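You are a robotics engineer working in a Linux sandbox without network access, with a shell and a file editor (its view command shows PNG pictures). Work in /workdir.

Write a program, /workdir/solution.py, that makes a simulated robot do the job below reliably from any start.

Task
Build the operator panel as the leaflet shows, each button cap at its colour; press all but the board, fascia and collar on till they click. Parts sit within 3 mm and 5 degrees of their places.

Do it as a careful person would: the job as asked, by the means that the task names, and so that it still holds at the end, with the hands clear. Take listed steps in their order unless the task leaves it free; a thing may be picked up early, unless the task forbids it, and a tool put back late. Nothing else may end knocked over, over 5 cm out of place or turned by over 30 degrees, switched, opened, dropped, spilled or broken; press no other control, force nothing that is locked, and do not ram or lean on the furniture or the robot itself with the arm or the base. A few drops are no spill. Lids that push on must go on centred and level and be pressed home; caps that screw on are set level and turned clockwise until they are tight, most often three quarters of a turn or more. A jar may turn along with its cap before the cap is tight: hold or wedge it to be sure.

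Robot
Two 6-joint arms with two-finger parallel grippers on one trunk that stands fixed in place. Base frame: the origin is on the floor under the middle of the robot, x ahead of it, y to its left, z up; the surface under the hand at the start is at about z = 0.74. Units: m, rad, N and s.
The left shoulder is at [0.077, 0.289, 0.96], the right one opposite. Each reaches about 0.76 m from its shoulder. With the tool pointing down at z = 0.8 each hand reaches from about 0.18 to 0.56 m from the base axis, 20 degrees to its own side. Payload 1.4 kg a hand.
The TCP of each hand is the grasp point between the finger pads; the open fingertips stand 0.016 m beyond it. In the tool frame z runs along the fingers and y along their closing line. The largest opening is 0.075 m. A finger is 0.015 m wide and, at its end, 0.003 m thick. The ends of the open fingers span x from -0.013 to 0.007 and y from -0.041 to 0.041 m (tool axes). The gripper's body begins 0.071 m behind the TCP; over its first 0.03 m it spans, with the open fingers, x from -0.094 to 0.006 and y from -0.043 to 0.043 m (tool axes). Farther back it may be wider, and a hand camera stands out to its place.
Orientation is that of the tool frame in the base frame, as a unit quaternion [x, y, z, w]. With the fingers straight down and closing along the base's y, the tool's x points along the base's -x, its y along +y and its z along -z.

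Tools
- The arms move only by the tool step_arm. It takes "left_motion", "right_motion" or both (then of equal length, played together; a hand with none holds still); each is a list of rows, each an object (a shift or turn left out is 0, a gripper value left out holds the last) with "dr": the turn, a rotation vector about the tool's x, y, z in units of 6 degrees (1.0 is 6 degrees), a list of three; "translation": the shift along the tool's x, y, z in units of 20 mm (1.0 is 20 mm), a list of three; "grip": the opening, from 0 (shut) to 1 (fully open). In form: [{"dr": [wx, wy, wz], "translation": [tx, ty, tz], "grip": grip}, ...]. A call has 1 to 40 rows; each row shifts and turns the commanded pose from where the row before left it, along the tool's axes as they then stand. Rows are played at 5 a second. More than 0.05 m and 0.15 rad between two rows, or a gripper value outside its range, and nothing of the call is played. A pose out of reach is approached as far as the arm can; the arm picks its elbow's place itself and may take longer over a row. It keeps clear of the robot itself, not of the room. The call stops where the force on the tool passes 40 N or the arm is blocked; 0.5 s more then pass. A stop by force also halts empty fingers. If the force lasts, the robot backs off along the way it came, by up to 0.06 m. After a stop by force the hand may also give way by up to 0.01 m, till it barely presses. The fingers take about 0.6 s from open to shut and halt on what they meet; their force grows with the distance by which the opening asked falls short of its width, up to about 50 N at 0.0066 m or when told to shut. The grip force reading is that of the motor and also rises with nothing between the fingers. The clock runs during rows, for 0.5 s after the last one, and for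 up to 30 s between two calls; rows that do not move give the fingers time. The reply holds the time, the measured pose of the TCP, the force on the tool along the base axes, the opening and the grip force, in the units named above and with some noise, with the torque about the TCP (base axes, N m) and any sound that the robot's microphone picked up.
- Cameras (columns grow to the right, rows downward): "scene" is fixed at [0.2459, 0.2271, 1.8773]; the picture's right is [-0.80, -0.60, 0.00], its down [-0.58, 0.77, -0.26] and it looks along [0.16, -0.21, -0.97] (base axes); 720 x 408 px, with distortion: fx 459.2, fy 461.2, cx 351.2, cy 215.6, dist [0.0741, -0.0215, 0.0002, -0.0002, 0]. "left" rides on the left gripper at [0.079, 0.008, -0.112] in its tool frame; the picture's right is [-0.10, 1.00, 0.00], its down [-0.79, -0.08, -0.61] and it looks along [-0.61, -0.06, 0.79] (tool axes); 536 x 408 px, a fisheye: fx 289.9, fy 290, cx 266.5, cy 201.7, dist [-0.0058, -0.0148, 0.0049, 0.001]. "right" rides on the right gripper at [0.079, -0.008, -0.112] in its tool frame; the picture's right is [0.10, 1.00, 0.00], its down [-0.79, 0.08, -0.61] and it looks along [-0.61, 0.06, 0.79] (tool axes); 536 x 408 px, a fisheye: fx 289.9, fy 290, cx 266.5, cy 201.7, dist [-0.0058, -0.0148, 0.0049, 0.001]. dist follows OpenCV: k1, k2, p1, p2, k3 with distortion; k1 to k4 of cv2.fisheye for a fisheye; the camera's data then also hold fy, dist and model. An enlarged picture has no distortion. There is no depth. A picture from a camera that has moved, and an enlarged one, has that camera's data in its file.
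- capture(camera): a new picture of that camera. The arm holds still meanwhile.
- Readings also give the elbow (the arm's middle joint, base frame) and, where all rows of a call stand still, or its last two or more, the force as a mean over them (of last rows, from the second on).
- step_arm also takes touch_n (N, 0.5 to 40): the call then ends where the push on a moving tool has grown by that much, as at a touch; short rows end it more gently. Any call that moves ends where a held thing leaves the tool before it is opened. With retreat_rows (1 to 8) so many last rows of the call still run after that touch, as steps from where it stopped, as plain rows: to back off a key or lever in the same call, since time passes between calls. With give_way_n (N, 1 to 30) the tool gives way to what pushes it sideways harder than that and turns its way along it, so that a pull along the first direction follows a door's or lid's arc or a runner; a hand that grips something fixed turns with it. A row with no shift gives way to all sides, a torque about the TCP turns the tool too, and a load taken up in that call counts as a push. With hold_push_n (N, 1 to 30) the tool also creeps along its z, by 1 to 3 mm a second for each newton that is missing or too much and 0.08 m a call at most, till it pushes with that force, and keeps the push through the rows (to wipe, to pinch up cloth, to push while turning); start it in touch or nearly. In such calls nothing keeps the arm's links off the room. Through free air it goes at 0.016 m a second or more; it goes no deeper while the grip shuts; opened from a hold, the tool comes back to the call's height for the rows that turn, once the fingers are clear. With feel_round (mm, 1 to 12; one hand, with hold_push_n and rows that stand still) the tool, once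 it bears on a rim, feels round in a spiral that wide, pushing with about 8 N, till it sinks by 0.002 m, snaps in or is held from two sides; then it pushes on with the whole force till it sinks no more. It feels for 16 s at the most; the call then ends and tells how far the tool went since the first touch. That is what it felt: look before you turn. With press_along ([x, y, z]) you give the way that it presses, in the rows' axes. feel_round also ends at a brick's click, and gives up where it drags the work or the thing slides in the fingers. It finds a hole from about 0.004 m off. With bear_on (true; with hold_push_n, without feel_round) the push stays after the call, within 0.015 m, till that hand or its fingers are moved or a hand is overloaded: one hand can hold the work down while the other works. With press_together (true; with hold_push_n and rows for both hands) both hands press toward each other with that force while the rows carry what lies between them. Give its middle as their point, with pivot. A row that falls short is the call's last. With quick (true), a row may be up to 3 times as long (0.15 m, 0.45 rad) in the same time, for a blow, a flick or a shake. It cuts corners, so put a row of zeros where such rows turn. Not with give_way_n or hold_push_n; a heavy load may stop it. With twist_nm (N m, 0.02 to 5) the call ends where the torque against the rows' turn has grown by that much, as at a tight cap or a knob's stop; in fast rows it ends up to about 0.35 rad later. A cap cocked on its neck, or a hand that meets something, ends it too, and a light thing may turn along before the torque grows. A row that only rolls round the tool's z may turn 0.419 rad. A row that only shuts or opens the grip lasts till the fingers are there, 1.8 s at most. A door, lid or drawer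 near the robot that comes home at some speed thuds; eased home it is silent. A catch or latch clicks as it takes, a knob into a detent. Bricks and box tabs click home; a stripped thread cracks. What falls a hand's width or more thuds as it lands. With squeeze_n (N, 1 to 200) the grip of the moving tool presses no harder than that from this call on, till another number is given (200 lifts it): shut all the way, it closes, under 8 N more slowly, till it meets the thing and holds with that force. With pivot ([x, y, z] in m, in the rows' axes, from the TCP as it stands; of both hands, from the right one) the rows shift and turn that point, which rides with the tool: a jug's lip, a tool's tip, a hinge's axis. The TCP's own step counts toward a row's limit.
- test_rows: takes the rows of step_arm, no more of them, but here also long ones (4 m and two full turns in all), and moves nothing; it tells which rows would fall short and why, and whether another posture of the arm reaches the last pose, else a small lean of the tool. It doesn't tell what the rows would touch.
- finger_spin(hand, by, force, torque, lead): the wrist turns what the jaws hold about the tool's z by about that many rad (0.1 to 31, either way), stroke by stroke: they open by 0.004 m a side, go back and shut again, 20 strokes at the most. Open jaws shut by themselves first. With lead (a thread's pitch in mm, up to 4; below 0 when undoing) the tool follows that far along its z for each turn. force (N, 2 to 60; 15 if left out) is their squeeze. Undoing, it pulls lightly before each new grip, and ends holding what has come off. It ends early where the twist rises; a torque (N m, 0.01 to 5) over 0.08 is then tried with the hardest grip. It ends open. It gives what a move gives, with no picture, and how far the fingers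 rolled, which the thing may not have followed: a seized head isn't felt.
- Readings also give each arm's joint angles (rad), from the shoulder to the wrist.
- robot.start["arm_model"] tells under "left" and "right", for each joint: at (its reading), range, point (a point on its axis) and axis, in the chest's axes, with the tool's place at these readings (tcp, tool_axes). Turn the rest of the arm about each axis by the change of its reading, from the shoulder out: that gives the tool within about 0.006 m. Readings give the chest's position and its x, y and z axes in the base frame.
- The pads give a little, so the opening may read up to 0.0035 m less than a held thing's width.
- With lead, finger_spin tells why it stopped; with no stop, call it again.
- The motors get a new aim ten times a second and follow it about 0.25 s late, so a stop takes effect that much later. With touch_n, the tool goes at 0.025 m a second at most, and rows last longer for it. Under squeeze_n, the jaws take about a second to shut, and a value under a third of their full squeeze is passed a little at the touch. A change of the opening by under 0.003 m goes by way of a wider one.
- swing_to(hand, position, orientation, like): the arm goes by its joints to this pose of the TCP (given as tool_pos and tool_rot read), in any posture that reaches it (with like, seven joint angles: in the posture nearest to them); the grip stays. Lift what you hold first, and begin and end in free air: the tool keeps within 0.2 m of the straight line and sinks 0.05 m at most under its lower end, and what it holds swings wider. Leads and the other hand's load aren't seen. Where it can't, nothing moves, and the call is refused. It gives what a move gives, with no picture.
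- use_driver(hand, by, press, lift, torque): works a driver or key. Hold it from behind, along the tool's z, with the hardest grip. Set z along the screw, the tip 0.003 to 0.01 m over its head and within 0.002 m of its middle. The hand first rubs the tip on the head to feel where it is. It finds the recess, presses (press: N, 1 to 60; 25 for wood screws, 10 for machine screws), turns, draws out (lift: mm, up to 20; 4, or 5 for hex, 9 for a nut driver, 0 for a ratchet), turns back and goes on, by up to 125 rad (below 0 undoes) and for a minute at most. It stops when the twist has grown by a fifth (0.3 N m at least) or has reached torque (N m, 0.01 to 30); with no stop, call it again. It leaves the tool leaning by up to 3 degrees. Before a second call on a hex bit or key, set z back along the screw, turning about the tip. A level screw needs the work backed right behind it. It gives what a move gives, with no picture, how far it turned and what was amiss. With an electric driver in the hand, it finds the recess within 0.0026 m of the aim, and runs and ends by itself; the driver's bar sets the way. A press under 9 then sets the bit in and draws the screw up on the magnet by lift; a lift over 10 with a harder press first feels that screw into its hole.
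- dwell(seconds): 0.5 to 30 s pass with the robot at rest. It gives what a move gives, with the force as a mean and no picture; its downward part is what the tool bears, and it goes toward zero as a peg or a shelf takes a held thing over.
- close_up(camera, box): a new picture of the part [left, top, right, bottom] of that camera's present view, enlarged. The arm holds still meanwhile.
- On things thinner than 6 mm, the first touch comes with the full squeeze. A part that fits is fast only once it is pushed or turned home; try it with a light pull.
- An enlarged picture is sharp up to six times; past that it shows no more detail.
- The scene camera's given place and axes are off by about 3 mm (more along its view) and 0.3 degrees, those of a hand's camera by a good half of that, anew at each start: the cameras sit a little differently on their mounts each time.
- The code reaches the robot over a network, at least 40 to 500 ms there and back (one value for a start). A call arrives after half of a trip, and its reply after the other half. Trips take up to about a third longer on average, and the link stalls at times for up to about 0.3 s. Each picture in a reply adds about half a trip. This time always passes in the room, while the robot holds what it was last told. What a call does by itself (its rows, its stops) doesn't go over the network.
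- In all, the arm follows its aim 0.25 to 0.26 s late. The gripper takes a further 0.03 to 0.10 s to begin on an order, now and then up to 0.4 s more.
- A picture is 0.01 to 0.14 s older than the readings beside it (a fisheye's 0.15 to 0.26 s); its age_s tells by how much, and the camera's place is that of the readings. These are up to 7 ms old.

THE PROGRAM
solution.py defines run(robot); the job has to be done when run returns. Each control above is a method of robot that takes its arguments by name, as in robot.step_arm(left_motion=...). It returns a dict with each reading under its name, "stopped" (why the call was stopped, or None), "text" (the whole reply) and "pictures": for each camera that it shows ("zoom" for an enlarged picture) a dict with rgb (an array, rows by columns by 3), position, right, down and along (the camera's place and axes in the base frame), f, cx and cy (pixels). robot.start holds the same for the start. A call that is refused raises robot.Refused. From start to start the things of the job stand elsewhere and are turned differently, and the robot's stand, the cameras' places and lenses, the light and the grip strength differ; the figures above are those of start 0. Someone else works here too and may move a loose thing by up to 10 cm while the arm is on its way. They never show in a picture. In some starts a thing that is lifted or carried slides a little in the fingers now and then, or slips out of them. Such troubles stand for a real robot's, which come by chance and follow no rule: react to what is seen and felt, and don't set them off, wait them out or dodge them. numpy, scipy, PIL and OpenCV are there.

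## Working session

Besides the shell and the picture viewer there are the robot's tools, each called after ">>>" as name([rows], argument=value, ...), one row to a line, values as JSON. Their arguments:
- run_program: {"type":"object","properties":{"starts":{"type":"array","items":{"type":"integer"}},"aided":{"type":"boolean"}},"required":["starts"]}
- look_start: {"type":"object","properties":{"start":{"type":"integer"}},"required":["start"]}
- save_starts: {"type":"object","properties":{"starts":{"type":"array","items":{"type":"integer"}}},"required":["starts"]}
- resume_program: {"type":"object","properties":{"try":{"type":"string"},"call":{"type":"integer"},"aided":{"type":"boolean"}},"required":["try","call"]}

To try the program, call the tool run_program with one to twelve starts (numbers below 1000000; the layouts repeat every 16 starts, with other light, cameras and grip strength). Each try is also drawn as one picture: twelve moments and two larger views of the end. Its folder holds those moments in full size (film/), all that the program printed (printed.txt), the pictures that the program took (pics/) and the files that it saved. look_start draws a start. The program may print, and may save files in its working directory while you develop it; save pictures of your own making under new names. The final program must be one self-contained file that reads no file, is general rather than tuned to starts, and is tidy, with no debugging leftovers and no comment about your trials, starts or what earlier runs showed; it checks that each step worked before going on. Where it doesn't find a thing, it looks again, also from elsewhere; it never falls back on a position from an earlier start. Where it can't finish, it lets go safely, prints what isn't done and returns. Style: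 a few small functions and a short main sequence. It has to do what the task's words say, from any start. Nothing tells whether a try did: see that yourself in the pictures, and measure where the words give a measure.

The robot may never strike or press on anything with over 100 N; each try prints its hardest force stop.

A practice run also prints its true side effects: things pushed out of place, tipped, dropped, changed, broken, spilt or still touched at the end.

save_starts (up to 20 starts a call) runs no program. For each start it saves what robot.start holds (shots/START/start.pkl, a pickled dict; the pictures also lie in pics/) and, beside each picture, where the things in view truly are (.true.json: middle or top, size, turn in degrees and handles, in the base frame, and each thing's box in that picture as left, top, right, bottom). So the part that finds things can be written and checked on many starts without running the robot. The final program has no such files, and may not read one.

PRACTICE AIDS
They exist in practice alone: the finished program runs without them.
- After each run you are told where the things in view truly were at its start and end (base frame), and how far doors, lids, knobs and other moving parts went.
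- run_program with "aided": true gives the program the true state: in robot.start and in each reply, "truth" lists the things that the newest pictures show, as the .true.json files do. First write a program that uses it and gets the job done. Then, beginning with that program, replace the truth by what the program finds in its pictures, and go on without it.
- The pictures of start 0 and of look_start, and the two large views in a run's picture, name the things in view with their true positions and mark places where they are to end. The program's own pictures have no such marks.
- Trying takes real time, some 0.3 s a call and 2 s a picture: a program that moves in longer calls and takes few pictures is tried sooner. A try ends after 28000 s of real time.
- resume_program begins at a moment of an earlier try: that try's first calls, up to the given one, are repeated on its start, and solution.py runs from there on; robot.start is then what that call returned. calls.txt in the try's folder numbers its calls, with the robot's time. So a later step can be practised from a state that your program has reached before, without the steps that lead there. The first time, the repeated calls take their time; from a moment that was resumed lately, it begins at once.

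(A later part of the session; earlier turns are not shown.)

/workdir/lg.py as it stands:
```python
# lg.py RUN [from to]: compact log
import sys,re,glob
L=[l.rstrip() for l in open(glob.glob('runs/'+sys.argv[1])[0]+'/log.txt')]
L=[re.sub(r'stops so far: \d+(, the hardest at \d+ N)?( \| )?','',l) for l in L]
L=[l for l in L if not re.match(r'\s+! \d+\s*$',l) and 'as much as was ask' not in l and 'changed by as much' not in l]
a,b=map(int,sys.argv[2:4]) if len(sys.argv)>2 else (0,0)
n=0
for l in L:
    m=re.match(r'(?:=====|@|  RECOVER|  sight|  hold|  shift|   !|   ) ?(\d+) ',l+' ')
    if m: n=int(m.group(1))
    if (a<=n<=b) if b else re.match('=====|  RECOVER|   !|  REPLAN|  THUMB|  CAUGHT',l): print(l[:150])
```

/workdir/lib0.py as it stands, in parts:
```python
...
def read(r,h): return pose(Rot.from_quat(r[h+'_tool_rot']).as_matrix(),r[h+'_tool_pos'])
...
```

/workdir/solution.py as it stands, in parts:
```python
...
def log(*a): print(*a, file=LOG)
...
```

```bash
cd /workdir && cat src/6_survey.py src/7_plan.py
```

```text
# ---------------------------------------------------------------- calibrating

RESTING = np.array([20, 20, 3, 0.01, 0.01, 0.3])
UNCALIBRATED = np.array([30, 30, 25, 0.06, 0.06, 0.1])
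PARKED = (-45, 250, 260, 0)
OVERVIEWS = ((30, 370, 300, 15), (30, 410, 300, 25), (45, 400, 300, 25), (15, 370, 300, 20),
             (40, 300, 270, 5), (55, 340, 300, 15))


def fingertips(arm):
    """Where the open fingers truly are, from where they were expected, and how sure that is."""
    fingers = both_fingers(FINGER, arm.width)
    view = arm.look(apply(arm.pose, np.vstack(fingers)), 4)
    view.hand = view.cover([apply(view.tool, [[x, y, z] for y in (-70, 70) for x, z in (
        (6.5, -9), (6.5, -50), (-100, -50), (-30, 35))])])
    pieces = [(finger, DARKER, False) for finger in fingers]
    T = view.search(pieces, view.tool @ shift(*np.outer((-0.5, 0, 0.87), np.arange(-3, 4, 1.5))), 5)
    T, quality, _ = view.fit(pieces, T, (1.5, 1.5, 1.5, 0.002, 0.002, 0.003), prior=view.tool)
    return quality, (inv(view.tool) @ T)[:3, 3]


def find_mount(arm):
    """Corrects the place of the camera on the hand by the sight of the fingers."""
    sights = []
    for station in (PARKED, (-20, 330, 260, 0), (0, 300, 240, 0), (20, 300, 240, 0)):
        arm.go(arm.station(*station), width=OPEN)
        sights.append(fingertips(arm))
        if sum(quality > 0.85 for quality, _ in sights) == 2:
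            break
    best = sorted(sights, key=lambda sight: -sight[0])[:2]
    arm.mount = shift(*-np.mean([offset for _, offset in best], 0)) @ arm.given_mount


def housing_in(view):
    """The pose of the housing in a wide view, and its covariance; or None."""
    for blob in blobs(view.colours['white'], 1500):
        T, length, width = rectangle(view, blob, 19)
        if 200 < length < 360 and 120 < width < 260:
            facing = T @ turn('z', np.pi * (T[0, 1] < 0))
            T, quality, covariance = view.locate(SHAPES['housing'], facing, UNCALIBRATED, 20)
            if quality > 0.75:
                return T, covariance
    return None


def find_housing(arm, housing):
    """Looks for the housing. Its first sighting fixes its pose for both arms."""
    for station in OVERVIEWS:
        arm.go(arm.station(*station))
        view = arm.close_up(WIDE)
        view.gain = arm.gain = view.bench_gain()
        found = housing_in(view)
        if found:
            housing = housing or Thing('housing', level(found[0]))
            arm.learn(view, *found, housing.pose)
            return housing
    raise Trouble('the housing was not found')


def varied_views(arm, housing, count):
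    """Poses that show the housing, in postures as unlike each other as can be."""
    inward, radius, z, swivel, pitch = np.mgrid[0:65:8, 240:560:40, 140:300:50, -45:46:15, -10:41:10].reshape(5, -1)
    poses = arm.station(inward, radius, z, pitch, swivel)
    q, room = arm.calibration.joints(poses)
    pixels = arm.fisheye(apply(housing.pose, ring(0, 0, 30, 110, 65)), poses)
    good = ((room > 0.15) & ((pixels > (40, 15)) & (pixels < (496, 300))).all((1, 2))
            & (pixels[..., 1].mean(1) < 200) & (norm(poses[:, :3, 3] - housing.centre(), axis=1) < 290)
            & (poses[:, 0, 3] < housing.centre()[0]) & ((poses @ arm.mount)[:, 0, 3] > 190))
    poses, q = poses[good], q[good]
    distance = norm(q - arm.calibration.joints(arm.pose)[0], axis=1)
    chosen = []
    for _ in range(min(count, len(poses))):
        chosen.append(distance.argmax())
        distance = np.minimum(distance, norm(q - q[chosen[-1]], axis=1))
    return poses[sorted(chosen, key=lambda k: q[k, 5])]


def calibrate(arm, housing):
    for pose in varied_views(arm, housing, 8):
        arm.go(pose)
        view = arm.look(housing.body(), 15)
        T, quality, covariance = view.locate(housing.pieces, housing.pose, UNCALIBRATED, 30)
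        if quality > 0.75:
            arm.learn(view, T, covariance, housing.pose)
    if len(arm.calibration.sights) < 5:
        raise Trouble(f'the {arm.side} arm could not be calibrated')


# ---------------------------------------------------------------- finding things

WIDE = (90, 15, 446, 270)
SURVEY = ((40, 390, 300, 15), (5, 390, 300, 15), (-25, 390, 300, 15),
          (-25, 230, 260, 0), (10, 230, 260, 0), (45, 230, 260, 0))
SECOND_SURVEY = ((55, 330, 230, 0), (40, 480, 260, 25), (20, 480, 260, 25), (20, 330, 230, 0),
                 (-10, 330, 230, 0), (-10, 470, 260, 20), (-45, 330, 250, 5), (-10, 170, 230, -10),
                 (35, 170, 230, -10), (70, 230, 240, 0))
KINDS_BY_COLOUR = {'red': ('mushroom',), 'orange': ('cap', 'relay'), 'yellow': ('cap', 'collar'),
                   'green': ('cap',), 'blue': ('cap', 'screen'),
                   'white': ('cap', 'knob', 'rivet', 'window', 'screen')}

INVENTORY = {'rack': 1, 'board': 1, 'screen': 1, 'relay': 2, 'fascia': 1, 'rivet': 4,
             'window': 1, 'cap': 6, 'knob': 2, 'collar': 1, 'mushroom': 1}


def colour_of(view, pixels):
    """The strong colour that fills a good part of some pixels, else white."""
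    index = tuple(np.clip(pixels, 0, len(view.rgb) - 1).astype(int).T[::-1])
    shares = {name: view.colours[name][index].mean() for name in HUES}
    name = max(shares, key=shares.get)
    return name if shares[name] > 0.3 else 'white'


class Bench:
    """The table and what is known to stand on it."""

    def __init__(self, housing):
        x, y, yaw = np.mgrid[-150:151:8, 130:300:5, -14:15:1.5].reshape(3, -1)
        self.stands = housing.pose @ shift(x, y) @ turn('z', yaw * DEG)
        self.votes = np.zeros(len(x))
        self.things = [housing, Thing('leaflet', self.stands[0])]
        self.edge = np.zeros((0, 2), np.float32)
        self.failures = []

    def all(self, kind):
        return [thing for thing in self.things if thing.kind == kind]

    def one(self, kind):
        return next(iter(self.all(kind)), None)

    def others(self, thing):
        return [other for other in self.things if other is not thing]

    def missing(self):
        return [kind for kind, count in INVENTORY.items() if len(self.all(kind)) < count]

    def add(self, thing):
        """Adds a part. Of two in one place, the less sure is dropped."""
        self.things.append(thing)
        rivals = [other for other in self.things if other.loose
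                  and norm(other.centre() - thing.centre()) < (other.size[1] + thing.size[1]) / 3]
        if len(rivals) > 1:
            self.things.remove(min(rivals, key=lambda other: other.sureness))

    def forget_table(self):
        """Forgets the loose parts that stand on the bare table."""
        self.things = [thing for thing in self.things if not thing.loose or thing.body()[:, 2].min() > 2]

    def panel(self):
        """The housing and the parts that are fitted to it."""
        return [thing for thing in self.things if not thing.loose and thing.kind not in ('rack', 'leaflet')]

    def unexplained(self, view, mask):
        """The part of a mask that lies over the table and on nothing that is known."""
        edge = np.linspace(self.edge, np.roll(self.edge, 1, 0), 30).reshape(-1, 2)
        table = view.cover([view.in_front(np.c_[edge, np.zeros(len(edge))])])
        table = cv2.erode(np.uint8(table), np.ones((7, 7), np.uint8)) > 0
        known = view.cover([view.in_front(thing.body()) for thing in self.things], 2 + view.f / 250)
        return mask & table & ~view.hand & ~known

    def extend(self, view):
        """Adds the table top that a wide view shows."""
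        for blob in blobs(view.colours['bench'], 3000):
            points = view.ground(blob[::7], 0)
            points = points[norm(points - view.eye, axis=1) < 900, :2]
            self.edge = cv2.convexHull(np.float32(np.r_[self.edge, points]))[:, 0]

    def add_rack(self, view):
        """Looks for the rack in front of the housing."""
        guess = self.one('housing').pose @ shift(y=-150)
        T, quality, _ = view.locate(SHAPES['rack'], guess, RESTING, 40, self.things, 1)
        if quality > 0.8 and view.clear(view.pixels(apply(T, ring(0, 0, 9, 90, 14)))).all():
            self.things.append(Thing('rack', level(T)))

    def place_leaflet(self, view):
        """Lets a view vote for the poses of the leaflet that have paper inside and table outside."""
        table = cv2.GaussianBlur(np.float32(view.colours['bench']) - 0.5, (0, 0), 1)
        table[view.cover([view.in_front(thing.body()) for thing in self.things if thing.kind != 'leaflet'])] = 0
        for margin in (-15, -4, 4, 15):
            rim = [(x, abs(margin) * (0.42 if margin < 0 else -1), max(-margin, 0)) for x in range(-180, 181, 40)]
            rim += [(side * (210 + 2 * margin), 0.42 * z, z) for side in (-1, 1) for z in range(8, 80, 12)]
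            pixels = view.pixels(apply(self.stands, rim))
            self.votes += np.sign(margin) * (view.at(table, pixels) * view.clear(pixels)).sum(1)
        self.one('leaflet').pose = self.stands[self.votes.argmax()]

    def add_plate(self, arm, view, kind, colour):
        """Looks for the board or the fascia by its colour."""
        for blob in blobs(self.unexplained(view, view.colours[colour]), 500)[:2]:
            T, length, width = rectangle(view, blob, 5)
            if 120 < length < 300 and 60 < width < 220 and not self.one(kind):
                near = arm.look(apply(T, ring(0, 0, 20, 110, 70)), 25)
                guesses = T @ turn('z', np.arange(4) * np.pi / 2)
                T, quality, _ = max((near.locate(SHAPES[kind], guess, RESTING, 40, self.things, 2)
                                     for guess in guesses), key=lambda found: found[1])
                if quality > 0.7:
                    self.add(Thing(kind, level(T)))

    def identify(self, view, point):
        """The small part that a close-up shows near a point, or None."""
        patches = blobs(self.unexplained(view, ~view.colours['bench']), 150)
        if not patches:
            return None
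        blob = min(patches, key=lambda blob: norm(blob - view.pixels(point), axis=1).min())
        T, length, _ = rectangle(view, blob, 12)
        colour = colour_of(view, blob)
        best = (0.72, None)
        for kind, quarters in product(KINDS_BY_COLOUR[colour], range(3)):
            if quarters and kind not in TOPPLERS:
                continue
            thing = Thing(kind, T, colour)
            yaws = np.arange(0, 360, 12) if quarters == 1 else np.arange(0, 1 if thing.round else 180, 6)
            guesses = T @ turn('z', yaws * DEG) @ thing.rest(quarters)
            guess = view.search(thing.pieces, guesses, 8 + length / 4, self.things)
            thing.pose, quality, _ = view.fit(thing.pieces, guess, RESTING * [1, 1, 0.5, 1, 1, 1], self.things,
                                              axes=guess @ inv(thing.rest(quarters)))
            quality -= 0.06 * (quarters > 0)
            whole = view.clear(view.pixels(thing.body())).mean() > 0.8
            if quality > best[0] and whole and abs(thing.body()[:, 2].min()) < 6:
                thing.settle()
                thing.sureness = quality - norm(point - view.eye) / 3000
                best = (quality, thing)
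        return best[1]

    def drop_absent(self, view):
        """Forgets the loose parts in whose place a view shows bare table."""
        for thing in [thing for thing in self.things if thing.loose]:
            if view.depth(thing.body()).min() > 40 and view.clear(view.pixels(thing.body())).all():
                covered = view.cover([apply(thing.pose, solid) for solid in thing.solids])
                if view.colours['bench'][covered].mean() > 0.65:
                    self.things.remove(thing)

    def scan(self, arm):
        """Takes a wide view and brings what is known up to date with it."""
        view = arm.close_up(WIDE)
        self.extend(view)
        self.drop_absent(view)
        self.place_leaflet(view)
        if not self.one('rack'):
            self.add_rack(view)
        for kind, colour in (('board', 'green'), ('fascia', 'black')):
            if not self.one(kind):
                self.add_plate(arm, view, kind, colour)
        for blob in blobs(self.unexplained(view, ~view.colours['bench']), 25):
            T, length, width = rectangle(view, blob, 12)
            point = apply(T, [0, 0, 12])
            if 6 < width < 90 and length < 130 and norm(point - view.eye) < 680:
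                thing = self.identify(arm.look(point, length / 2 + 16), point)
                if thing:
                    self.add(thing)


def first_look(arms):
    """Calibrates both arms on the housing and looks over the table."""
    bench = None
    arms[1].go(arms[1].station(*PARKED))
    for arm in arms:
        find_mount(arm)
        housing = find_housing(arm, bench and bench.one('housing'))
        calibrate(arm, housing)
        bench = bench or Bench(housing)
        for station in SURVEY:
            arm.go(arm.station(*station))
            bench.scan(arm)
        arm.go(arm.station(*PARKED))
    return bench

# ---------------------------------------------------------------- planning

# A grip: its middle (x, y), the height of the fingertips, the turn of the closing line from
# the part's y axis in degrees, the width between the fingers, and a cost.
GRIPS = {
    'board': [*[(x, -47, 27, 90, 34, 0) for x in (-56, -28, 0, 28, 56)],
              *[(*POST, 31, yaw, 15.4, 0.3) for yaw in range(0, 180, 30)],
              (-85, 12, 27, 0, 46.8, 0.3)],
    'fascia': [(-85, 22, 6, 90, 70, 0.2), *[(x, 57.5, 6, 0, 35, 0) for x in (-26, -12, 2)]],
    'screen': [(0, 0, 5, 0, 32, 0), (0, 0, 5, 90, 72, 2.5)],
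    'relay': [(0, 0, low, yaw, width, low / 60) for low in (6, 10) for yaw, width in ((0, 18), (90, 22))],
    'rivet': [(0, 0, 19.3, 0, 14, 0)],
    'window': [(0, 0, 9, 0, 48, 0)],
    'cap': [(0, 0, 5, 0, 18, 0)],
    'knob': [(0, 0, 5, 0, 22, 0)],
    'collar': [(0, 0, 2.8, 0, 44, 0)],
    'mushroom': [(0, 0, 9, 0, 36, 0)],
}
PITCHES = np.arange(-20, 61, 5) * DEG
PAD = shift(z=10)
PLAY = 7
SKEW = 12
TRANSFER = 1.5
GRID_ORIGIN, GRID_SIZE = np.array([0, -750]), np.array([1200, 1600])


def hand_points(gap):
    """Points on the hand's outside, about gap apart, and the finger that each moves with."""
    finger = []
    for z in np.arange(16, -62, -gap * 0.7):
        back = np.interp(-z, (-16, 0, 11, 23, 54), (-6, -18, -30, -44, -100))
        thick = np.interp(-z, (-16, 0, 11, 45, 66), (2.2, 5, 7.5, 20, 32))
        finger += [(x, y, z) for x in np.linspace(6, back, 2 + int((6 - back) / gap / (1 + (z < -20))))
                   for y in np.linspace(0, thick, 2 + int(thick / gap / 1.5))]
    palm = [(x, y, -56) for x in np.linspace(16, -114, 2 + int(80 / gap)) for y in np.linspace(-52, 52, 2 + int(60 / gap))]
    wrist = [(x, y, z) for x, z in ((16, -100), (-114, -100), (-5, -200), (-83, -200)) for y in (-58, 0, 58)]
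    camera = [(88 + 22 * np.cos(a), y, -120 + 22 * np.sin(a))
              for a in np.linspace(-0.6, 2.4, 2 + int(30 / gap)) for y in np.linspace(-26, 26, 2 + int(40 / gap))]
    points = np.r_[finger, np.multiply(finger, (1, -1, 1)), palm, wrist, camera]
    sides = np.repeat([1, -1, 0], [len(finger), len(finger), len(points) - 2 * len(finger)])
    return points, np.outer(sides, (0, 0.5, 0))


FINE_HAND, COARSE_HAND = hand_points(6), hand_points(30)


def underside(thing, margin):
    """Points over the footprint of a thing and a margin round it."""
    hx, hy = thing.size[:2] / 2 + margin
    x, y = np.meshgrid(np.linspace(-hx, hx, 2 + int(hx / 5)), np.linspace(-hy, hy, 2 + int(hy / 5)))
    return np.c_[x.ravel(), y.ravel(), np.full(x.size, 0.5)]


class Relief:
    """The heights of what stands on the table, with the small loose parts kept apart.

    It also knows the tool poses at which something went wrong before.
    """

    def __init__(self, bench, things):
        self.failures = bench.failures
        self.small = [thing for thing in things if thing.loose and thing.size[0] < 100]
        self.fixed, self.low = np.ones(GRID_SIZE, np.float32), np.zeros(GRID_SIZE, np.float32)
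        self.owner = np.zeros(GRID_SIZE, np.int32)
        self.paint(self.fixed, bench.edge, 0, 0)
        solids = [apply(thing.pose, solid) for thing in things if thing not in self.small for solid in thing.solids]
        for solid in sorted(solids, key=lambda solid: solid[:, 2].max()):
            self.paint(self.fixed, solid, solid[:, 2].max(), 1)
        for k, thing in enumerate(self.small):
            self.paint(self.low, thing.body(), thing.body()[:, 2].max() + 4, 4)
            self.paint(self.owner, thing.body(), 1 << k, 4)

    @staticmethod
    def paint(layer, points, value, margin):
        outline = cv2.convexHull((points[:, :2] - GRID_ORIGIN)[:, ::-1].round().astype(np.int32))
        cv2.fillConvexPoly(layer, outline, float(value))
        if margin:
            cv2.polylines(layer, [outline], True, float(value), 2 * margin)

    def clash(self, points):
        """For sets of points: whether they hit something fixed, and a bit for each small part hit."""
        i, j = np.moveaxis(np.clip(points[..., :2] - GRID_ORIGIN + 0.5, 0, GRID_SIZE - 1).astype(np.int32), -1, 0)
        z = points[..., 2]
        return (z < self.fixed[i, j]).any(-1), np.bitwise_or.reduce(self.owner[i, j] * (z < self.low[i, j]), -1)

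    def cost(self, points):
        hit, bits = self.clash(points)
        return np.where(hit, np.inf, TRANSFER * np.bitwise_count(bits))

    def in_the_way(self, points):
        bits = self.clash(points)[1]
        return [thing for k, thing in enumerate(self.small) if bits >> k & 1]


class Grasp:
    """Ways to hold a part: tool poses in the part's frame, openings to come with, and costs."""

    def __init__(self, tool, width, cost):
        self.tool, self.width, self.cost = tool, width, cost
        self.opening = np.minimum(width + PLAY, OPEN)

    def __getitem__(self, k):
        return Grasp(self.tool[k], self.width[k], self.cost[k])

    def hand(self, model=FINE_HAND):
        """Points on the hand as it comes to each grasp, in the tool's frame."""
        points, spread = model
        return points + spread * np.asarray(self.opening)[..., None, None]


def presses_of(thing):
    """Grips that set the fingertips on top of a part, on its frame if it has one."""
    spans = [(0, 0)] if thing.round else [(0, thing.size[1] - 9), (90, min(thing.size[0] - 9, 73))]
    return [(0, 0, thing.size[2] + 1, yaw, span - PLAY, 0) for yaw, span in spans]


def finger_reach(pitch):
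    """How far the fingertips' lowest corner lies under the pads."""
    return 6 * abs(np.cos(pitch)) + 5.5 * abs(np.sin(pitch))


def tipping_grasps(thing):
    """Grasps from all round a toppled part that keep the fingers off the table, also a quarter turn on."""
    pitch = np.arange(-180, 180, 5) * DEG
    foot = 17 if thing.kind == 'rivet' else 2.5
    z = np.where(np.cos(pitch) > 0, foot + finger_reach(pitch), thing.size[2] - 2.5 - finger_reach(pitch))
    x = -np.sign(np.sin(pitch)) * np.maximum(2.5 + finger_reach(pitch + QUARTER) - thing.size[0] / 2, 0)
    tool = shift(x, 0, z) @ turn('y', -pitch) @ DOWN @ inv(PAD)
    return Grasp(tool, np.full(len(pitch), thing.size[0]), np.zeros(len(pitch)))


def grasps_of(thing, grips=None):
    if thing.tipped:
        return tipping_grasps(thing)
    flips = (0, 180) if SYMMETRY.get(thing.kind) == 1 else (0,)
    x, y, low, yaw, width, cost, flip, pitch = np.array(
        [(*grip, flip, pitch) for grip in grips or GRIPS[thing.kind] for flip in flips for pitch in PITCHES]).T
    tool = shift(x, y, low + finger_reach(pitch)) @ turn('z', (yaw + flip) * DEG) @ turn('y', -pitch) @ DOWN @ inv(PAD)
    grasps = Grasp(tool, width, cost + 0.7 * (pitch - 0.2) ** 2 + 2 * np.maximum(-pitch, 0))
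    points = apply(tool, grasps.hand())[:, :, None]
    return grasps[~((points > thing.boxes[:, 0]) & (points < thing.boxes[:, 1])).all(-1).any((1, 2))]


def turns_of(thing, count=24):
    """The turns that leave a part as it was."""
    count = 2 if thing.tipped else SYMMETRY.get(thing.kind, count)
    return turn('z', np.arange(count) * 2 * np.pi / count)


def hand_costs(arm, relief, tools, hands, fine):
    """The cost of the room that the hand needs at some poses; a fine check includes the way up from there."""
    points = apply(tools, hands)
    costs = relief.cost(points)
    near = tools[:, 0, 3] < 360
    for lift in (0, 45) if fine else (0,):
        costs[near] += np.where(arm.calibration.clearance(shift(z=lift) @ tools[near], hands[near]) > 0, 0, np.inf)
    if fine:
        costs += np.where(arm.calibration.joints(shift(z=45) @ tools)[1] > 0, 0, np.inf)
        for way in ((3, 0, 0), (-3, 0, 0), (0, 3, 0), (0, -3, 0)):
            costs += 0.25 * (relief.cost(points + way) > 0)
    return costs


def reach_costs(arm, relief, poses, grasps, fine):
    """The cost of having the hand in each grasp (last axis) at each pose of the part."""
    tools = poses[..., None, :, :] @ grasps.tool
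    q, room = arm.calibration.joints(tools)
    costs = np.where(room > 0.03, 2 * np.maximum(0.35 - room, 0) + 0.15 * (q[..., 4:] ** 2).sum(-1), np.inf)
    for failure in relief.failures:
        costs += np.exp(-(((tools - failure) / (0.3, 0.3, 0.3, 25)) ** 2).sum((-1, -2)))
    index = np.nonzero(np.isfinite(costs))
    for first in range(0, len(index[0]), 2000):
        part = tuple(axis[first:first + 2000] for axis in index)
        hands = grasps[part[-1]].hand(FINE_HAND if fine else COARSE_HAND)
        costs[part] += hand_costs(arm, relief, tools[part], hands, fine)
    return costs


def resting_places(bench, relief, thing, quarters, keep_free=()):
    """Poses, tipped by some quarter turns, in which a part can be set down away from some points; and their costs."""
    yaws = np.arange(0, 1 if thing.round and not thing.tipped else 360 / SYMMETRY.get(thing.kind, 1), 20) * DEG
    if thing.kind == 'rivet' and not quarters:
        x, yaw = (a.ravel() for a in np.meshgrid(RACK_XS, yaws))
        poses = bench.one('rack').pose @ shift(x, 0, 2.5) @ turn('z', yaw)
        return poses, relief.cost(apply(poses, ring(0, 0, 20, 5)))
    big = thing.size[0] > 100
    x, y, yaw = (a.ravel() for a in np.meshgrid(np.arange(200, 680, 24), np.arange(-420, 540, 24), yaws))
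    poses = shift(x, y) @ turn('z', yaw)
    poses = poses[np.isfinite(relief.cost(apply(poses, ring(0, 0, 0.5, *thing.size[:2] / 2 + 8))))]
    if len(keep_free):
        poses = poses[KDTree(keep_free[:, :2]).query(poses[:, :2, 3])[0] > norm(thing.size[:2]) / 2 + 15]
    costs = relief.cost(apply(poses, underside(thing, 8 if big else 30 if thing.tipped else 16)))
    costs += norm(poses[:, :2, 3] - bench.one('housing').pose[:2, 3], axis=1) / 1000
    keep = np.argsort(costs, kind='stable')[:min(np.isfinite(costs).sum(), 4000)]
    keep = np.random.default_rng(0).permutation(keep)[:2000 if big else 700]
    return poses[keep] @ thing.rest(quarters), costs[keep]


class Transfer:
    """One arm takes a part in some grasp to a pose; room is the space that takes.

    The grasp is meant for the part as it lies after a turn about its own axis.
    """

    def __init__(self, arm, thing, grasp, turn_first, end, final, relief):
        self.arm, self.thing, self.grasp, self.end, self.final = arm, thing, grasp, end, final
        self.turn, self.start = turn_first, thing.pose @ turn_first
        points = np.vstack([*apply(np.array([self.start, end]) @ grasp.tool, grasp.hand()),
                            apply(end, underside(thing, 8))])
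        self.room, self.blockers = points[points[:, 2] < 35], relief.in_the_way(points)


def costs_at(arms, relief, thing, grasps, poses, fine=True):
    """The costs of having a part at some poses, by its turn, the arm and the grasp (last axes)."""
    turned = poses[..., None, :, :] @ turns_of(thing, 24 if fine else 12)
    return np.stack([reach_costs(arm, relief, turned, grasps, fine) for arm in arms], -2)


def pick_costs(arms, relief, thing, grasps):
    """The turns at which a part can be taken up, and their costs by turn, arm and grasp.

    At a pinch, a small box is taken askew, and the closing fingers square it.
    """
    skews, extra = np.zeros(1), np.zeros(1)
    if thing.tipped == 2:
        skews, extra = np.arange(0, 180, 15), np.zeros(12)
    elif thing.kind in ('relay', 'screen', 'window'):
        skews, extra = np.array([0, -SKEW, SKEW]), np.array([0, 2.5, 2.5])
    skews = turn('z', skews * DEG)
    costs = costs_at(arms, relief, thing, grasps, thing.pose @ skews) + extra[:, None, None, None]
    return (skews[:, None] @ turns_of(thing)).reshape(-1, 4, 4), np.concatenate(costs)


def cheapest_way(start, end, stops, stop_costs, grasp_costs):
    """The cost of the best chain of transfers, its first arm and grasp, and its stops.

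    start, end and each of stops hold the costs of being there by arm and grasp.
    Without an end, the first stop is the goal.
    """
    values, onwards = [np.full(start.shape, np.inf) if end is None else end], []
    for _ in range(1 if end is None else 3):
        further = 0 if end is None else TRANSFER + (stops + grasp_costs + values[-1]).min((1, 2))
        onwards.append(stop_costs + further)
        values.append(np.minimum(values[0], (stops + onwards[-1][:, None, None]).min(0, initial=np.inf)))
    total = start + grasp_costs + values.pop()
    first = way = np.unravel_index(total.argmin(), total.shape)
    chain = []
    while onwards and (stops[:, *way] + onwards[-1]).min(initial=np.inf) < values[0][way]:
        chain.append((stops[:, *way] + onwards.pop()).argmin())
        way = np.unravel_index((stops[chain[-1]] + grasp_costs + values[len(onwards)]).argmin(), total.shape)
    return total.min(), first, chain


def plan(bench, arms, thing, goals, keep_free=(), hold=None):
    """The cost of bringing a part to one of some goals, or out of the way, and the first transfer.

    Stops on the way are first judged roughly, and exactly once they are part of the best chain.
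    """
    relief = Relief(bench, bench.others(thing))
    grasps, turns = hold.grasp() if hold else grasps_of(thing), turns_of(thing)
    costs = partial(costs_at, arms, relief, thing, grasps)
    starts, here = (turns, np.zeros((1, 1, 1))) if hold else pick_costs(arms, relief, thing, grasps)
    there = None if goals is None else costs(goals) + abs(wrap(4 * tilt(goals)))[:, None, None, None]
    ends = here.min(0), None if goals is None else there.min((0, 1))
    cost, way, chain = cheapest_way(*ends, here[:0], np.zeros(0), grasps.cost)
    if cost > TRANSFER + 0.5 and np.isfinite(here).any():
        places, place_costs = resting_places(bench, relief, thing, thing.tipped, keep_free)
        stops = np.concatenate([costs(some, False).min(1) for some in np.array_split(places, 1 + len(places) // 100)])
        exact = {}
        while True:
            cost, way, chain = cheapest_way(*ends, stops, place_costs, grasps.cost)
            if cost == np.inf or exact.keys() >= set(chain):
                break
            for n in chain:
                exact[n] = costs(places[n])
                stops[n] = exact[n].min(0)
    if cost == np.inf:
        return cost, None
    poses, there = (places[chain[0]], exact[chain[0]]) if chain else (goals[:, None], there)
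    end = (poses @ turns).reshape(-1, 4, 4)[there[..., *way].argmin()]
    return cost, Transfer(arms[way[0]], thing, grasps[way[1]], starts[here[:, *way].argmin()], end, not chain, relief)


def plan_righting(bench, arms, thing):
    """The next transfer toward turning a toppled part a quarter turn back.

    On the table it may be let go somewhat short of that, as it settles by itself.
    """
    goals, costs = resting_places(bench, Relief(bench, bench.others(thing)), thing, thing.tipped - 1)
    goals = goals[costs < costs.min(initial=np.inf) + TRANSFER][:200]
    if thing.kind != 'rivet' or thing.tipped == 2:
        goals = np.concatenate([goals @ shift(*thing.middle) @ turn('y', lean * DEG) @ shift(*-thing.middle)
                                for lean in (-20, -10, 10, 20)])
        goals = shift(z=1.5 - apply(goals, thing.points)[..., 2].min(1)) @ goals
    _, move = plan(bench, arms, thing, goals) if len(goals) else (np.inf, None)
    if not move:
        raise Trouble(f'the {thing} cannot be stood up again')
    move.final = False
    return move
```

```bash
cd /workdir && python lg.py 033_start99 254 296 | cut -c1-200 | head -40; cat x/dbg.py; cat hooks.py
```

```text
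@254
===== 254 fascia r p10 w35 [ 541. -230.] -> [ 560. -180.] aside
  RECOVER 259 the fascia is not where it was
===== 263 fascia r p35 w35 [ 574. -301.] -> [476.  42.] FINAL
  sight 266 q0.89 st0.55 0.2 1.3 -0.6 -0.3
    271 lower x5  : -0.7 -0.2 -0.6 Fz -0.6
  sight 273 q0.83 st0.45 0.6 0.2 -0.0 0.1
    276 lower x3  : 0.3 -0.1 -0.3 Fz 0.5
  picked w34.2 -0.1 0.7 0.0
  hold 281 q0.79 0.3 0.0 0.3 0.2 0.1 -0.3
  shift 281 q0.96 joint 0.96 -1.3 3.2 0.8 refine -0.0 0.0 -0.0
    285 lower x3  : -0.9 0.8 29.0 0.1 0.1 -0.0 Fz -1.7
    292 lower x7  : -0.4 0.5 0.6 0.3 -0.1 -0.1 Fz 4.3
  shift 296 q0.33 joint 0.77 0.6 -0.6 1.1 refine -0.0 0.0 0.0
  inspect 296 q0.91 0.0 -0.1 -0.4 -0.2 -0.2 0.0
@296
===== 296 rivet l p10 w14 [283. 238.] -> [534. 155.] FINAL
def wrapf(name,after=None,before=None):
    f=globals()[name]
    def g(*a,**k):
        pre=before(*a,**k) if before else None
        r=f(*a,**k)
        if after: after(r,pre,*a,**k)
        return r
    globals()[name]=g
f1=lambda v:' '.join('%.1f'%x for x in v)
lastq=lambda:'%d q%.2f'%(REC.fits[-1]['n'],REC.fits[-1]['q'])
CUR={}
def pitch_of(m,T=None):
    T=(m.start if T is None else T)@m.grasp.tool;return np.arctan2(T[2,0]*-1,-T[2,2])/DEG
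wrapf('sight',lambda r,p,arm,b,t:log('  sight',lastq() if r is not t.pose else '%d hidden'%REC.n,'st%.2f'%steepness((arm.pose@arm.mount)[:3,3],t),f1(tw(inv(t.pose)@r)[[0,1,2,5]])))
def _pk(b,m): CUR.clear();log('=====',REC.n,m.thing,m.arm.side[0],'p%.0f w%.0f'%(pitch_of(m),m.grasp.width),m.start[:2,3].round(),'->',m.end[:2,3].round(),'FINAL' if m.final else 'aside',*(['tipped',m.thing.tipped,'-> p%.0f tilt %.0f'%(pitch_of(m,m.end),tilt(m.end)/DEG)] if m.thing.tipped else []),*(['SKEW'] if not m.thing.round and abs(m.turn[0,1])>.1 else []))
wrapf('pick',lambda r,p,b,m:log('  REPLAN') if not r else log('  picked w%.1f'%m.arm.hold.width,f1(tw(inv(m.grasp.tool@PAD)@m.arm.hold.tool@PAD)[[0,2,4]])),_pk)
wrapf('check_hold',lambda r,p,v,b,h:log('  hold',lastq(),f1(tw(inv(PAD)@inv(h.tool)@p@PAD))),lambda v,b,h:h.tool.copy())
wrapf('find_shift',lambda r,p,v,l,pt,o:log('  shift',lastq(),'joint %.2f'%REC.fits[-2]['q'],f1(apply(r,pt)-pt),'refine',f1(apply(REC.fits[-1]['T']@inv(REC.fits[-1]['T0']),pt)-pt)))
def _lu(r,p,arm,*a): CUR.update(h=arm.hold,pose=r)
wrapf('line_up',_lu)
def rel(arm): return f1(tw(inv(shift(*CUR['pose'][:3,3]))@arm.pose@inv(CUR['h'].tool)@inv(CUR['pose'])@shift(*CUR['pose'][:3,3])))
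def wrapm(name):
    f=getattr(Arm,name)
    def g(s,*a,**k):
        n=REC.n;r=f(s,*a,**k)
        log('   ',REC.n,name,'x%d'%(REC.n-n),f1(a[2:]),':',rel(s) if CUR and s.hold else f1((s.pose-a[0])[:3,3]),'Fz %.1f'%s.force,'SNAP' if s.clicked() and s.hold or s.clicked() and name=='press' else '')
        return r
    setattr(Arm,name,g)
wrapm('lower');wrapm('press')
wrapf('enter',lambda r,p,*a:r or log('  CAUGHT',REC.n))
wrapf('thumb',before=lambda *a:log('  THUMB'))
wrapf('inspect',lambda r,p,*a:log('  inspect',lastq(),f1(tw(inv(REC.fits[-1]['T0'])@REC.fits[-1]['T']))))
wrapf('recover',before=lambda arms,b,t,a:log('  RECOVER',REC.n,t,'AFRESH'*a))
wrapf('read_colours',lambda r,p,a,b,s:log('  colours',REC.n,*[x.colour for x in s]))
SEATS=steps_of_leaflet();steps_of_leaflet=lambda:SEATS
def _sn(r,p,arms,bench,*a): snap(arms,bench,'',seats=[(s.done,s.colour) for s in sum(SEATS,[])])
wrapf('make_room',_sn);wrapf('fill_seat',_sn)
wrapf('first_look',lambda r,p,arms:snap(arms,r,'surveyed'))
def go_on(R,run,n,count=99):
    arms,bench,x=restore(R,run,n);seats=sum(SEATS,[])
    for s,(d,c) in zip(seats,x.get('seats',())): s.done,s.colour=d,c
    if 'seats' not in x: search(arms,bench,bench.one('housing').centre());persist(arms,bench,partial(make_room,arms,bench,seats))
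    for step in SEATS:
        while count and not all(s.done for s in step): persist(arms,bench,partial(fill_seat,arms,bench,step));count-=1

# ==== development hooks (never part of the final program)
import pickle, time, sys, traceback
np.set_printoptions(precision=2, suppress=True, linewidth=190)
LOG = open('log.txt', 'w', buffering=1)
def log(*a): print(*a, file=LOG)
class Rec:
    def __init__(s, robot):
        s._r = robot; s.start = robot.start; s.Refused = robot.Refused; s.n = 0; s.t0 = time.time(); s.views = []; s.fits = []; s.calls = []; s.tag = ''; s.last = robot.start; s.wait = 0; s.more = {}
    def __getattr__(s, name):
        def call(**k):
            t = time.time(); r = getattr(s._r, name)(**k); s.wait += time.time() - t; s.n += 1; s.last = r
            s.calls.append((s.n, name, k, {a: b for a, b in r.items() if a != 'pictures'}))
            extra = said(r) if name in ('step_arm', 'dwell') else ''
            if extra and not extra.startswith('heard: snap') and 'as much as was ask' not in extra: log('   !', s.n, extra[:200])
            return r
        return call
    def save(s):
        pickle.dump(dict(views=s.views, fits=s.fits, calls=s.calls, start=s.start, **s.more), open('rec.pkl', 'wb'))
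REC = None
_close_up = Arm.close_up
def _cu(self, box):
    v = _close_up(self, box); v.n = REC.n
    REC.views.append(dict(n=REC.n, side=self.side, f=v.f, cx=v.c[0], cy=v.c[1], camera=v.camera, tool=v.tool, width=self.width, reading=self.reading, tag=REC.tag, gain=self.gain, caller=sys._getframe(1).f_code.co_name + '<' + sys._getframe(2).f_code.co_name))
    return v
Arm.close_up = _cu
_fit = View.fit
def _f(self, pieces, T, spread, others=(), **k):
    out = _fit(self, pieces, T, spread, others, **k)
    kind = next((a for a, b in SHAPES.items() if b is pieces), None)
    REC.fits.append(dict(n=getattr(self, 'n', -1), kind=kind, pieces=None if kind else [(np.float32(a), b, c) for a, b, c in pieces], T0=T, spread=spread, others=[(o.kind, o.pose) for o in others], k=k, T=out[0], q=out[1], cov=out[2], caller=sys._getframe(1).f_code.co_name))
    return out
View.fit = _f
real_run = run
def run(robot):
    global REC
    REC = Rec(robot)
    try: experiment(REC)
    except Exception: traceback.print_exc(file=sys.stdout, limit=-4)
    REC.save(); print('calls', REC.n, 'real %.0f wait %.0f' % (time.time() - REC.t0, REC.wait))
def plain(arms, bench, **extra):
    return pickle.dumps(dict(arms=[dict({k: v for k, v in a.__dict__.items() if k not in ('robot', 'calibration', 'picture', 'reply', 'other', 'hold')}, picture={k: v for k, v in a.picture.items() if k != 'rgb'}, terms=a.calibration.terms, sights=a.calibration.sights) for a in arms],
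        things=[{k: v for k, v in t.__dict__.items() if k not in ('pieces', 'solids', 'points', 'boxes', 'size', 'middle')} for t in bench.things], bench={k: v for k, v in bench.__dict__.items() if k not in ('things', 'stands', 'votes')}, extra=extra))
def snap(arms, bench, label='', **extra):
    REC.more.setdefault('snaps', {})[REC.n] = plain(arms, bench, **extra); log('@%d %s' % (REC.n, label))
def unplain(R, data):
    d = pickle.loads(data); arms = []
    for s in d['arms']:
        a = Arm.__new__(Arm); a.calibration = Calibration(s['side']); a.calibration.terms = s.pop('terms'); a.calibration.sights = s.pop('sights'); s.pop('base', None); a.__dict__.update(s); a.robot = R; a.hold = None; a.at_rest = False; arms.append(a)
    arms[0].other, arms[1].other = arms[::-1]
    things = []
    for s in d['things']:
        t = Thing(s['kind'], s['pose'], s['colour']); t.__dict__.update(s); things.append(t)
    bench = Bench(things[0]); bench.__dict__.update(d['bench']); bench.things = things
    bench.votes = -50 * norm((bench.stands - bench.one('leaflet').pose)[:, :3] * [200, 200, 0, 1], axis=(1, 2))
    return arms, bench, d['extra']
def restore(R, run, n):
    R.n = n
    return unplain(R, pickle.load(open('/workdir/runs/%s/rec.pkl' % run, 'rb'))['snaps'][n])
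def tw(T): return untwist(T) * [1, 1, 1, 57.3, 57.3, 57.3]
def said(reply): return ' | '.join(l for l in reply['text'].split('\n') if l and not l.startswith(('left_', 'right_', 'chest', 'stops so far', 't:', 'left joints', 'right joints')))
```

```bash
cd /workdir && grep -h '   !' runs/02[6-9]_*/log.txt runs/03*/log.txt | sed 's/^ *! [0-9]* //' | sed 's/[0-9.]\+/N/g' | cut -c1-150 | sort | uniq -c | sort -rn | head -20; cat > t50.py <<'E'
import sys,glob,re
# seats with force that were accepted without a click
for d in sorted(glob.glob('runs/'+sys.argv[1]+'/log.txt')):
    txt=open(d).read()
    for blk in re.split(r'(?======)',txt):
        m=re.match(r'===== (\d+) (.*?) [lr] p.*FINAL',blk)
        if m and m.group(2) not in('board','fascia','collar') and '\n@' in blk and 'SNAP' not in blk: print(d,m.group(1),m.group(2),'no snap',[l for l in blk.split('\n') if 'inspect' in l][-1:])
E
python t50.py '02[3-9]*'; python t50.py '03*'; awk 'length>120{print FILENAME": "FNR": "length}' src/*.py; python -m pyflakes solution.py 2>&1 | head
```

```text
     15 right hand out of reach, approached as far as the arm can: row N (row N: the arm would meet the robot's body; short by N m and N rad)
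runs/030_start107/log.txt 369 rivet no snap ['  inspect 401 q0.98 0.2 -0.3 0.6 -0.3 -0.1 -0.4']
runs/033_start99/log.txt 374 rivet no snap ['  inspect 408 q0.98 0.1 -0.2 0.1 -0.0 -0.1 -0.2']
src/7_plan.py: 36: 123
src/8_skills.py: 132: 122
python3.13: No module named pyflakes
```

```bash
cd /workdir && python lg.py 033_start99 374 418 | cut -c1-200; python lg.py 030_start107 369 410 | cut -c1-200; grep -l "meet the robot" runs/02[6-9]_*/log.txt runs/03*/log.txt
```

```text
@374
===== 374 rivet l p30 w14 [637. 137.] -> [544. -63.] FINAL
  sight 378 q0.91 st0.69 -0.7 -2.3 -0.7 0.0
    383 lower x5  : 0.5 -0.0 0.4 Fz 0.4
  sight 385 q0.98 st0.59 0.4 -0.0 -0.2 0.0
    388 lower x3  : -1.4 0.3 -2.8 Fz -0.3
  picked w12.3 2.7 1.7 0.4
  hold 393 q0.98 -0.6 -0.1 -0.3 -0.1 0.4 0.1
  shift 393 q0.98 joint 0.98 0.0 0.0 0.0 refine -0.0 0.1 0.5
    397 lower x3  : 1.4 1.4 13.5 -0.4 0.3 0.2 Fz -0.1
    399 lower x2  : 1.2 -1.5 11.0 -0.2 -0.3 0.1 Fz 0.3
    400 press x1 6.0 : 0.9 -2.1 1.0 -0.0 -0.7 0.1 Fz 1.5
    401 press x1 11.0 : 1.8 -1.9 1.0 0.1 0.3 -0.2 Fz 1.5
    402 press x1 16.0 : 1.3 -1.3 -0.4 -0.7 -0.9 0.1 Fz 0.4
  THUMB
  shift 408 q1.00 joint 0.70 0.6 3.1 -0.9 refine 0.3 0.6 0.1
  inspect 408 q0.98 0.1 -0.2 0.1 -0.0 -0.1 -0.2
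    417 lower x9  : 0.4 0.4 1.3 Fz 0.6
@418
===== 418 window l p0 w48 [425. 508.] -> [499.  59.] FINAL
@369
===== 369 rivet r p10 w14 [347. 104.] -> [ 454. -114.] FINAL
  sight 373 q0.99 st0.85 3.6 -1.4 0.0 0.0
    378 lower x5  : -0.6 -0.3 -3.5 Fz -0.6
  sight 380 q0.92 st0.79 0.3 -0.2 -0.7 -0.0
    383 lower x3  : -0.5 -1.3 -2.8 Fz 0.2
  picked w12.5 2.0 2.7 0.6
  hold 388 q0.89 -0.2 0.1 -0.4 -0.0 0.4 -0.0
  shift 388 q0.84 joint 0.61 0.5 0.4 0.6 refine 0.0 0.3 -0.0
    391 lower x2  : 1.4 0.5 17.3 0.2 -0.3 -0.1 Fz -0.2
    393 lower x2  : -0.1 -0.0 9.3 0.2 -0.1 0.2 Fz 0.6
    394 press x1 6.0 : -1.1 1.3 -0.9 0.2 -0.0 0.4 Fz 1.0
    395 press x1 11.0 : -0.1 -0.7 -0.4 0.4 -0.0 0.1 Fz 1.3
    396 press x1 16.0 : -0.5 0.9 -0.2 -0.0 0.2 0.4 Fz 2.5
  THUMB
  shift 401 q0.93 joint 0.53 0.3 0.7 -0.1 refine 0.7 0.5 0.0
  inspect 401 q0.98 0.2 -0.3 0.6 -0.3 -0.1 -0.4
    409 lower x8  : 0.7 -0.3 1.9 Fz 3.7
@410
===== 410 rivet r p20 w14 [ 431. -229.] -> [ 580. -109.] FINAL
runs/028_start40/log.txt
runs/031_start1/log.txt
```

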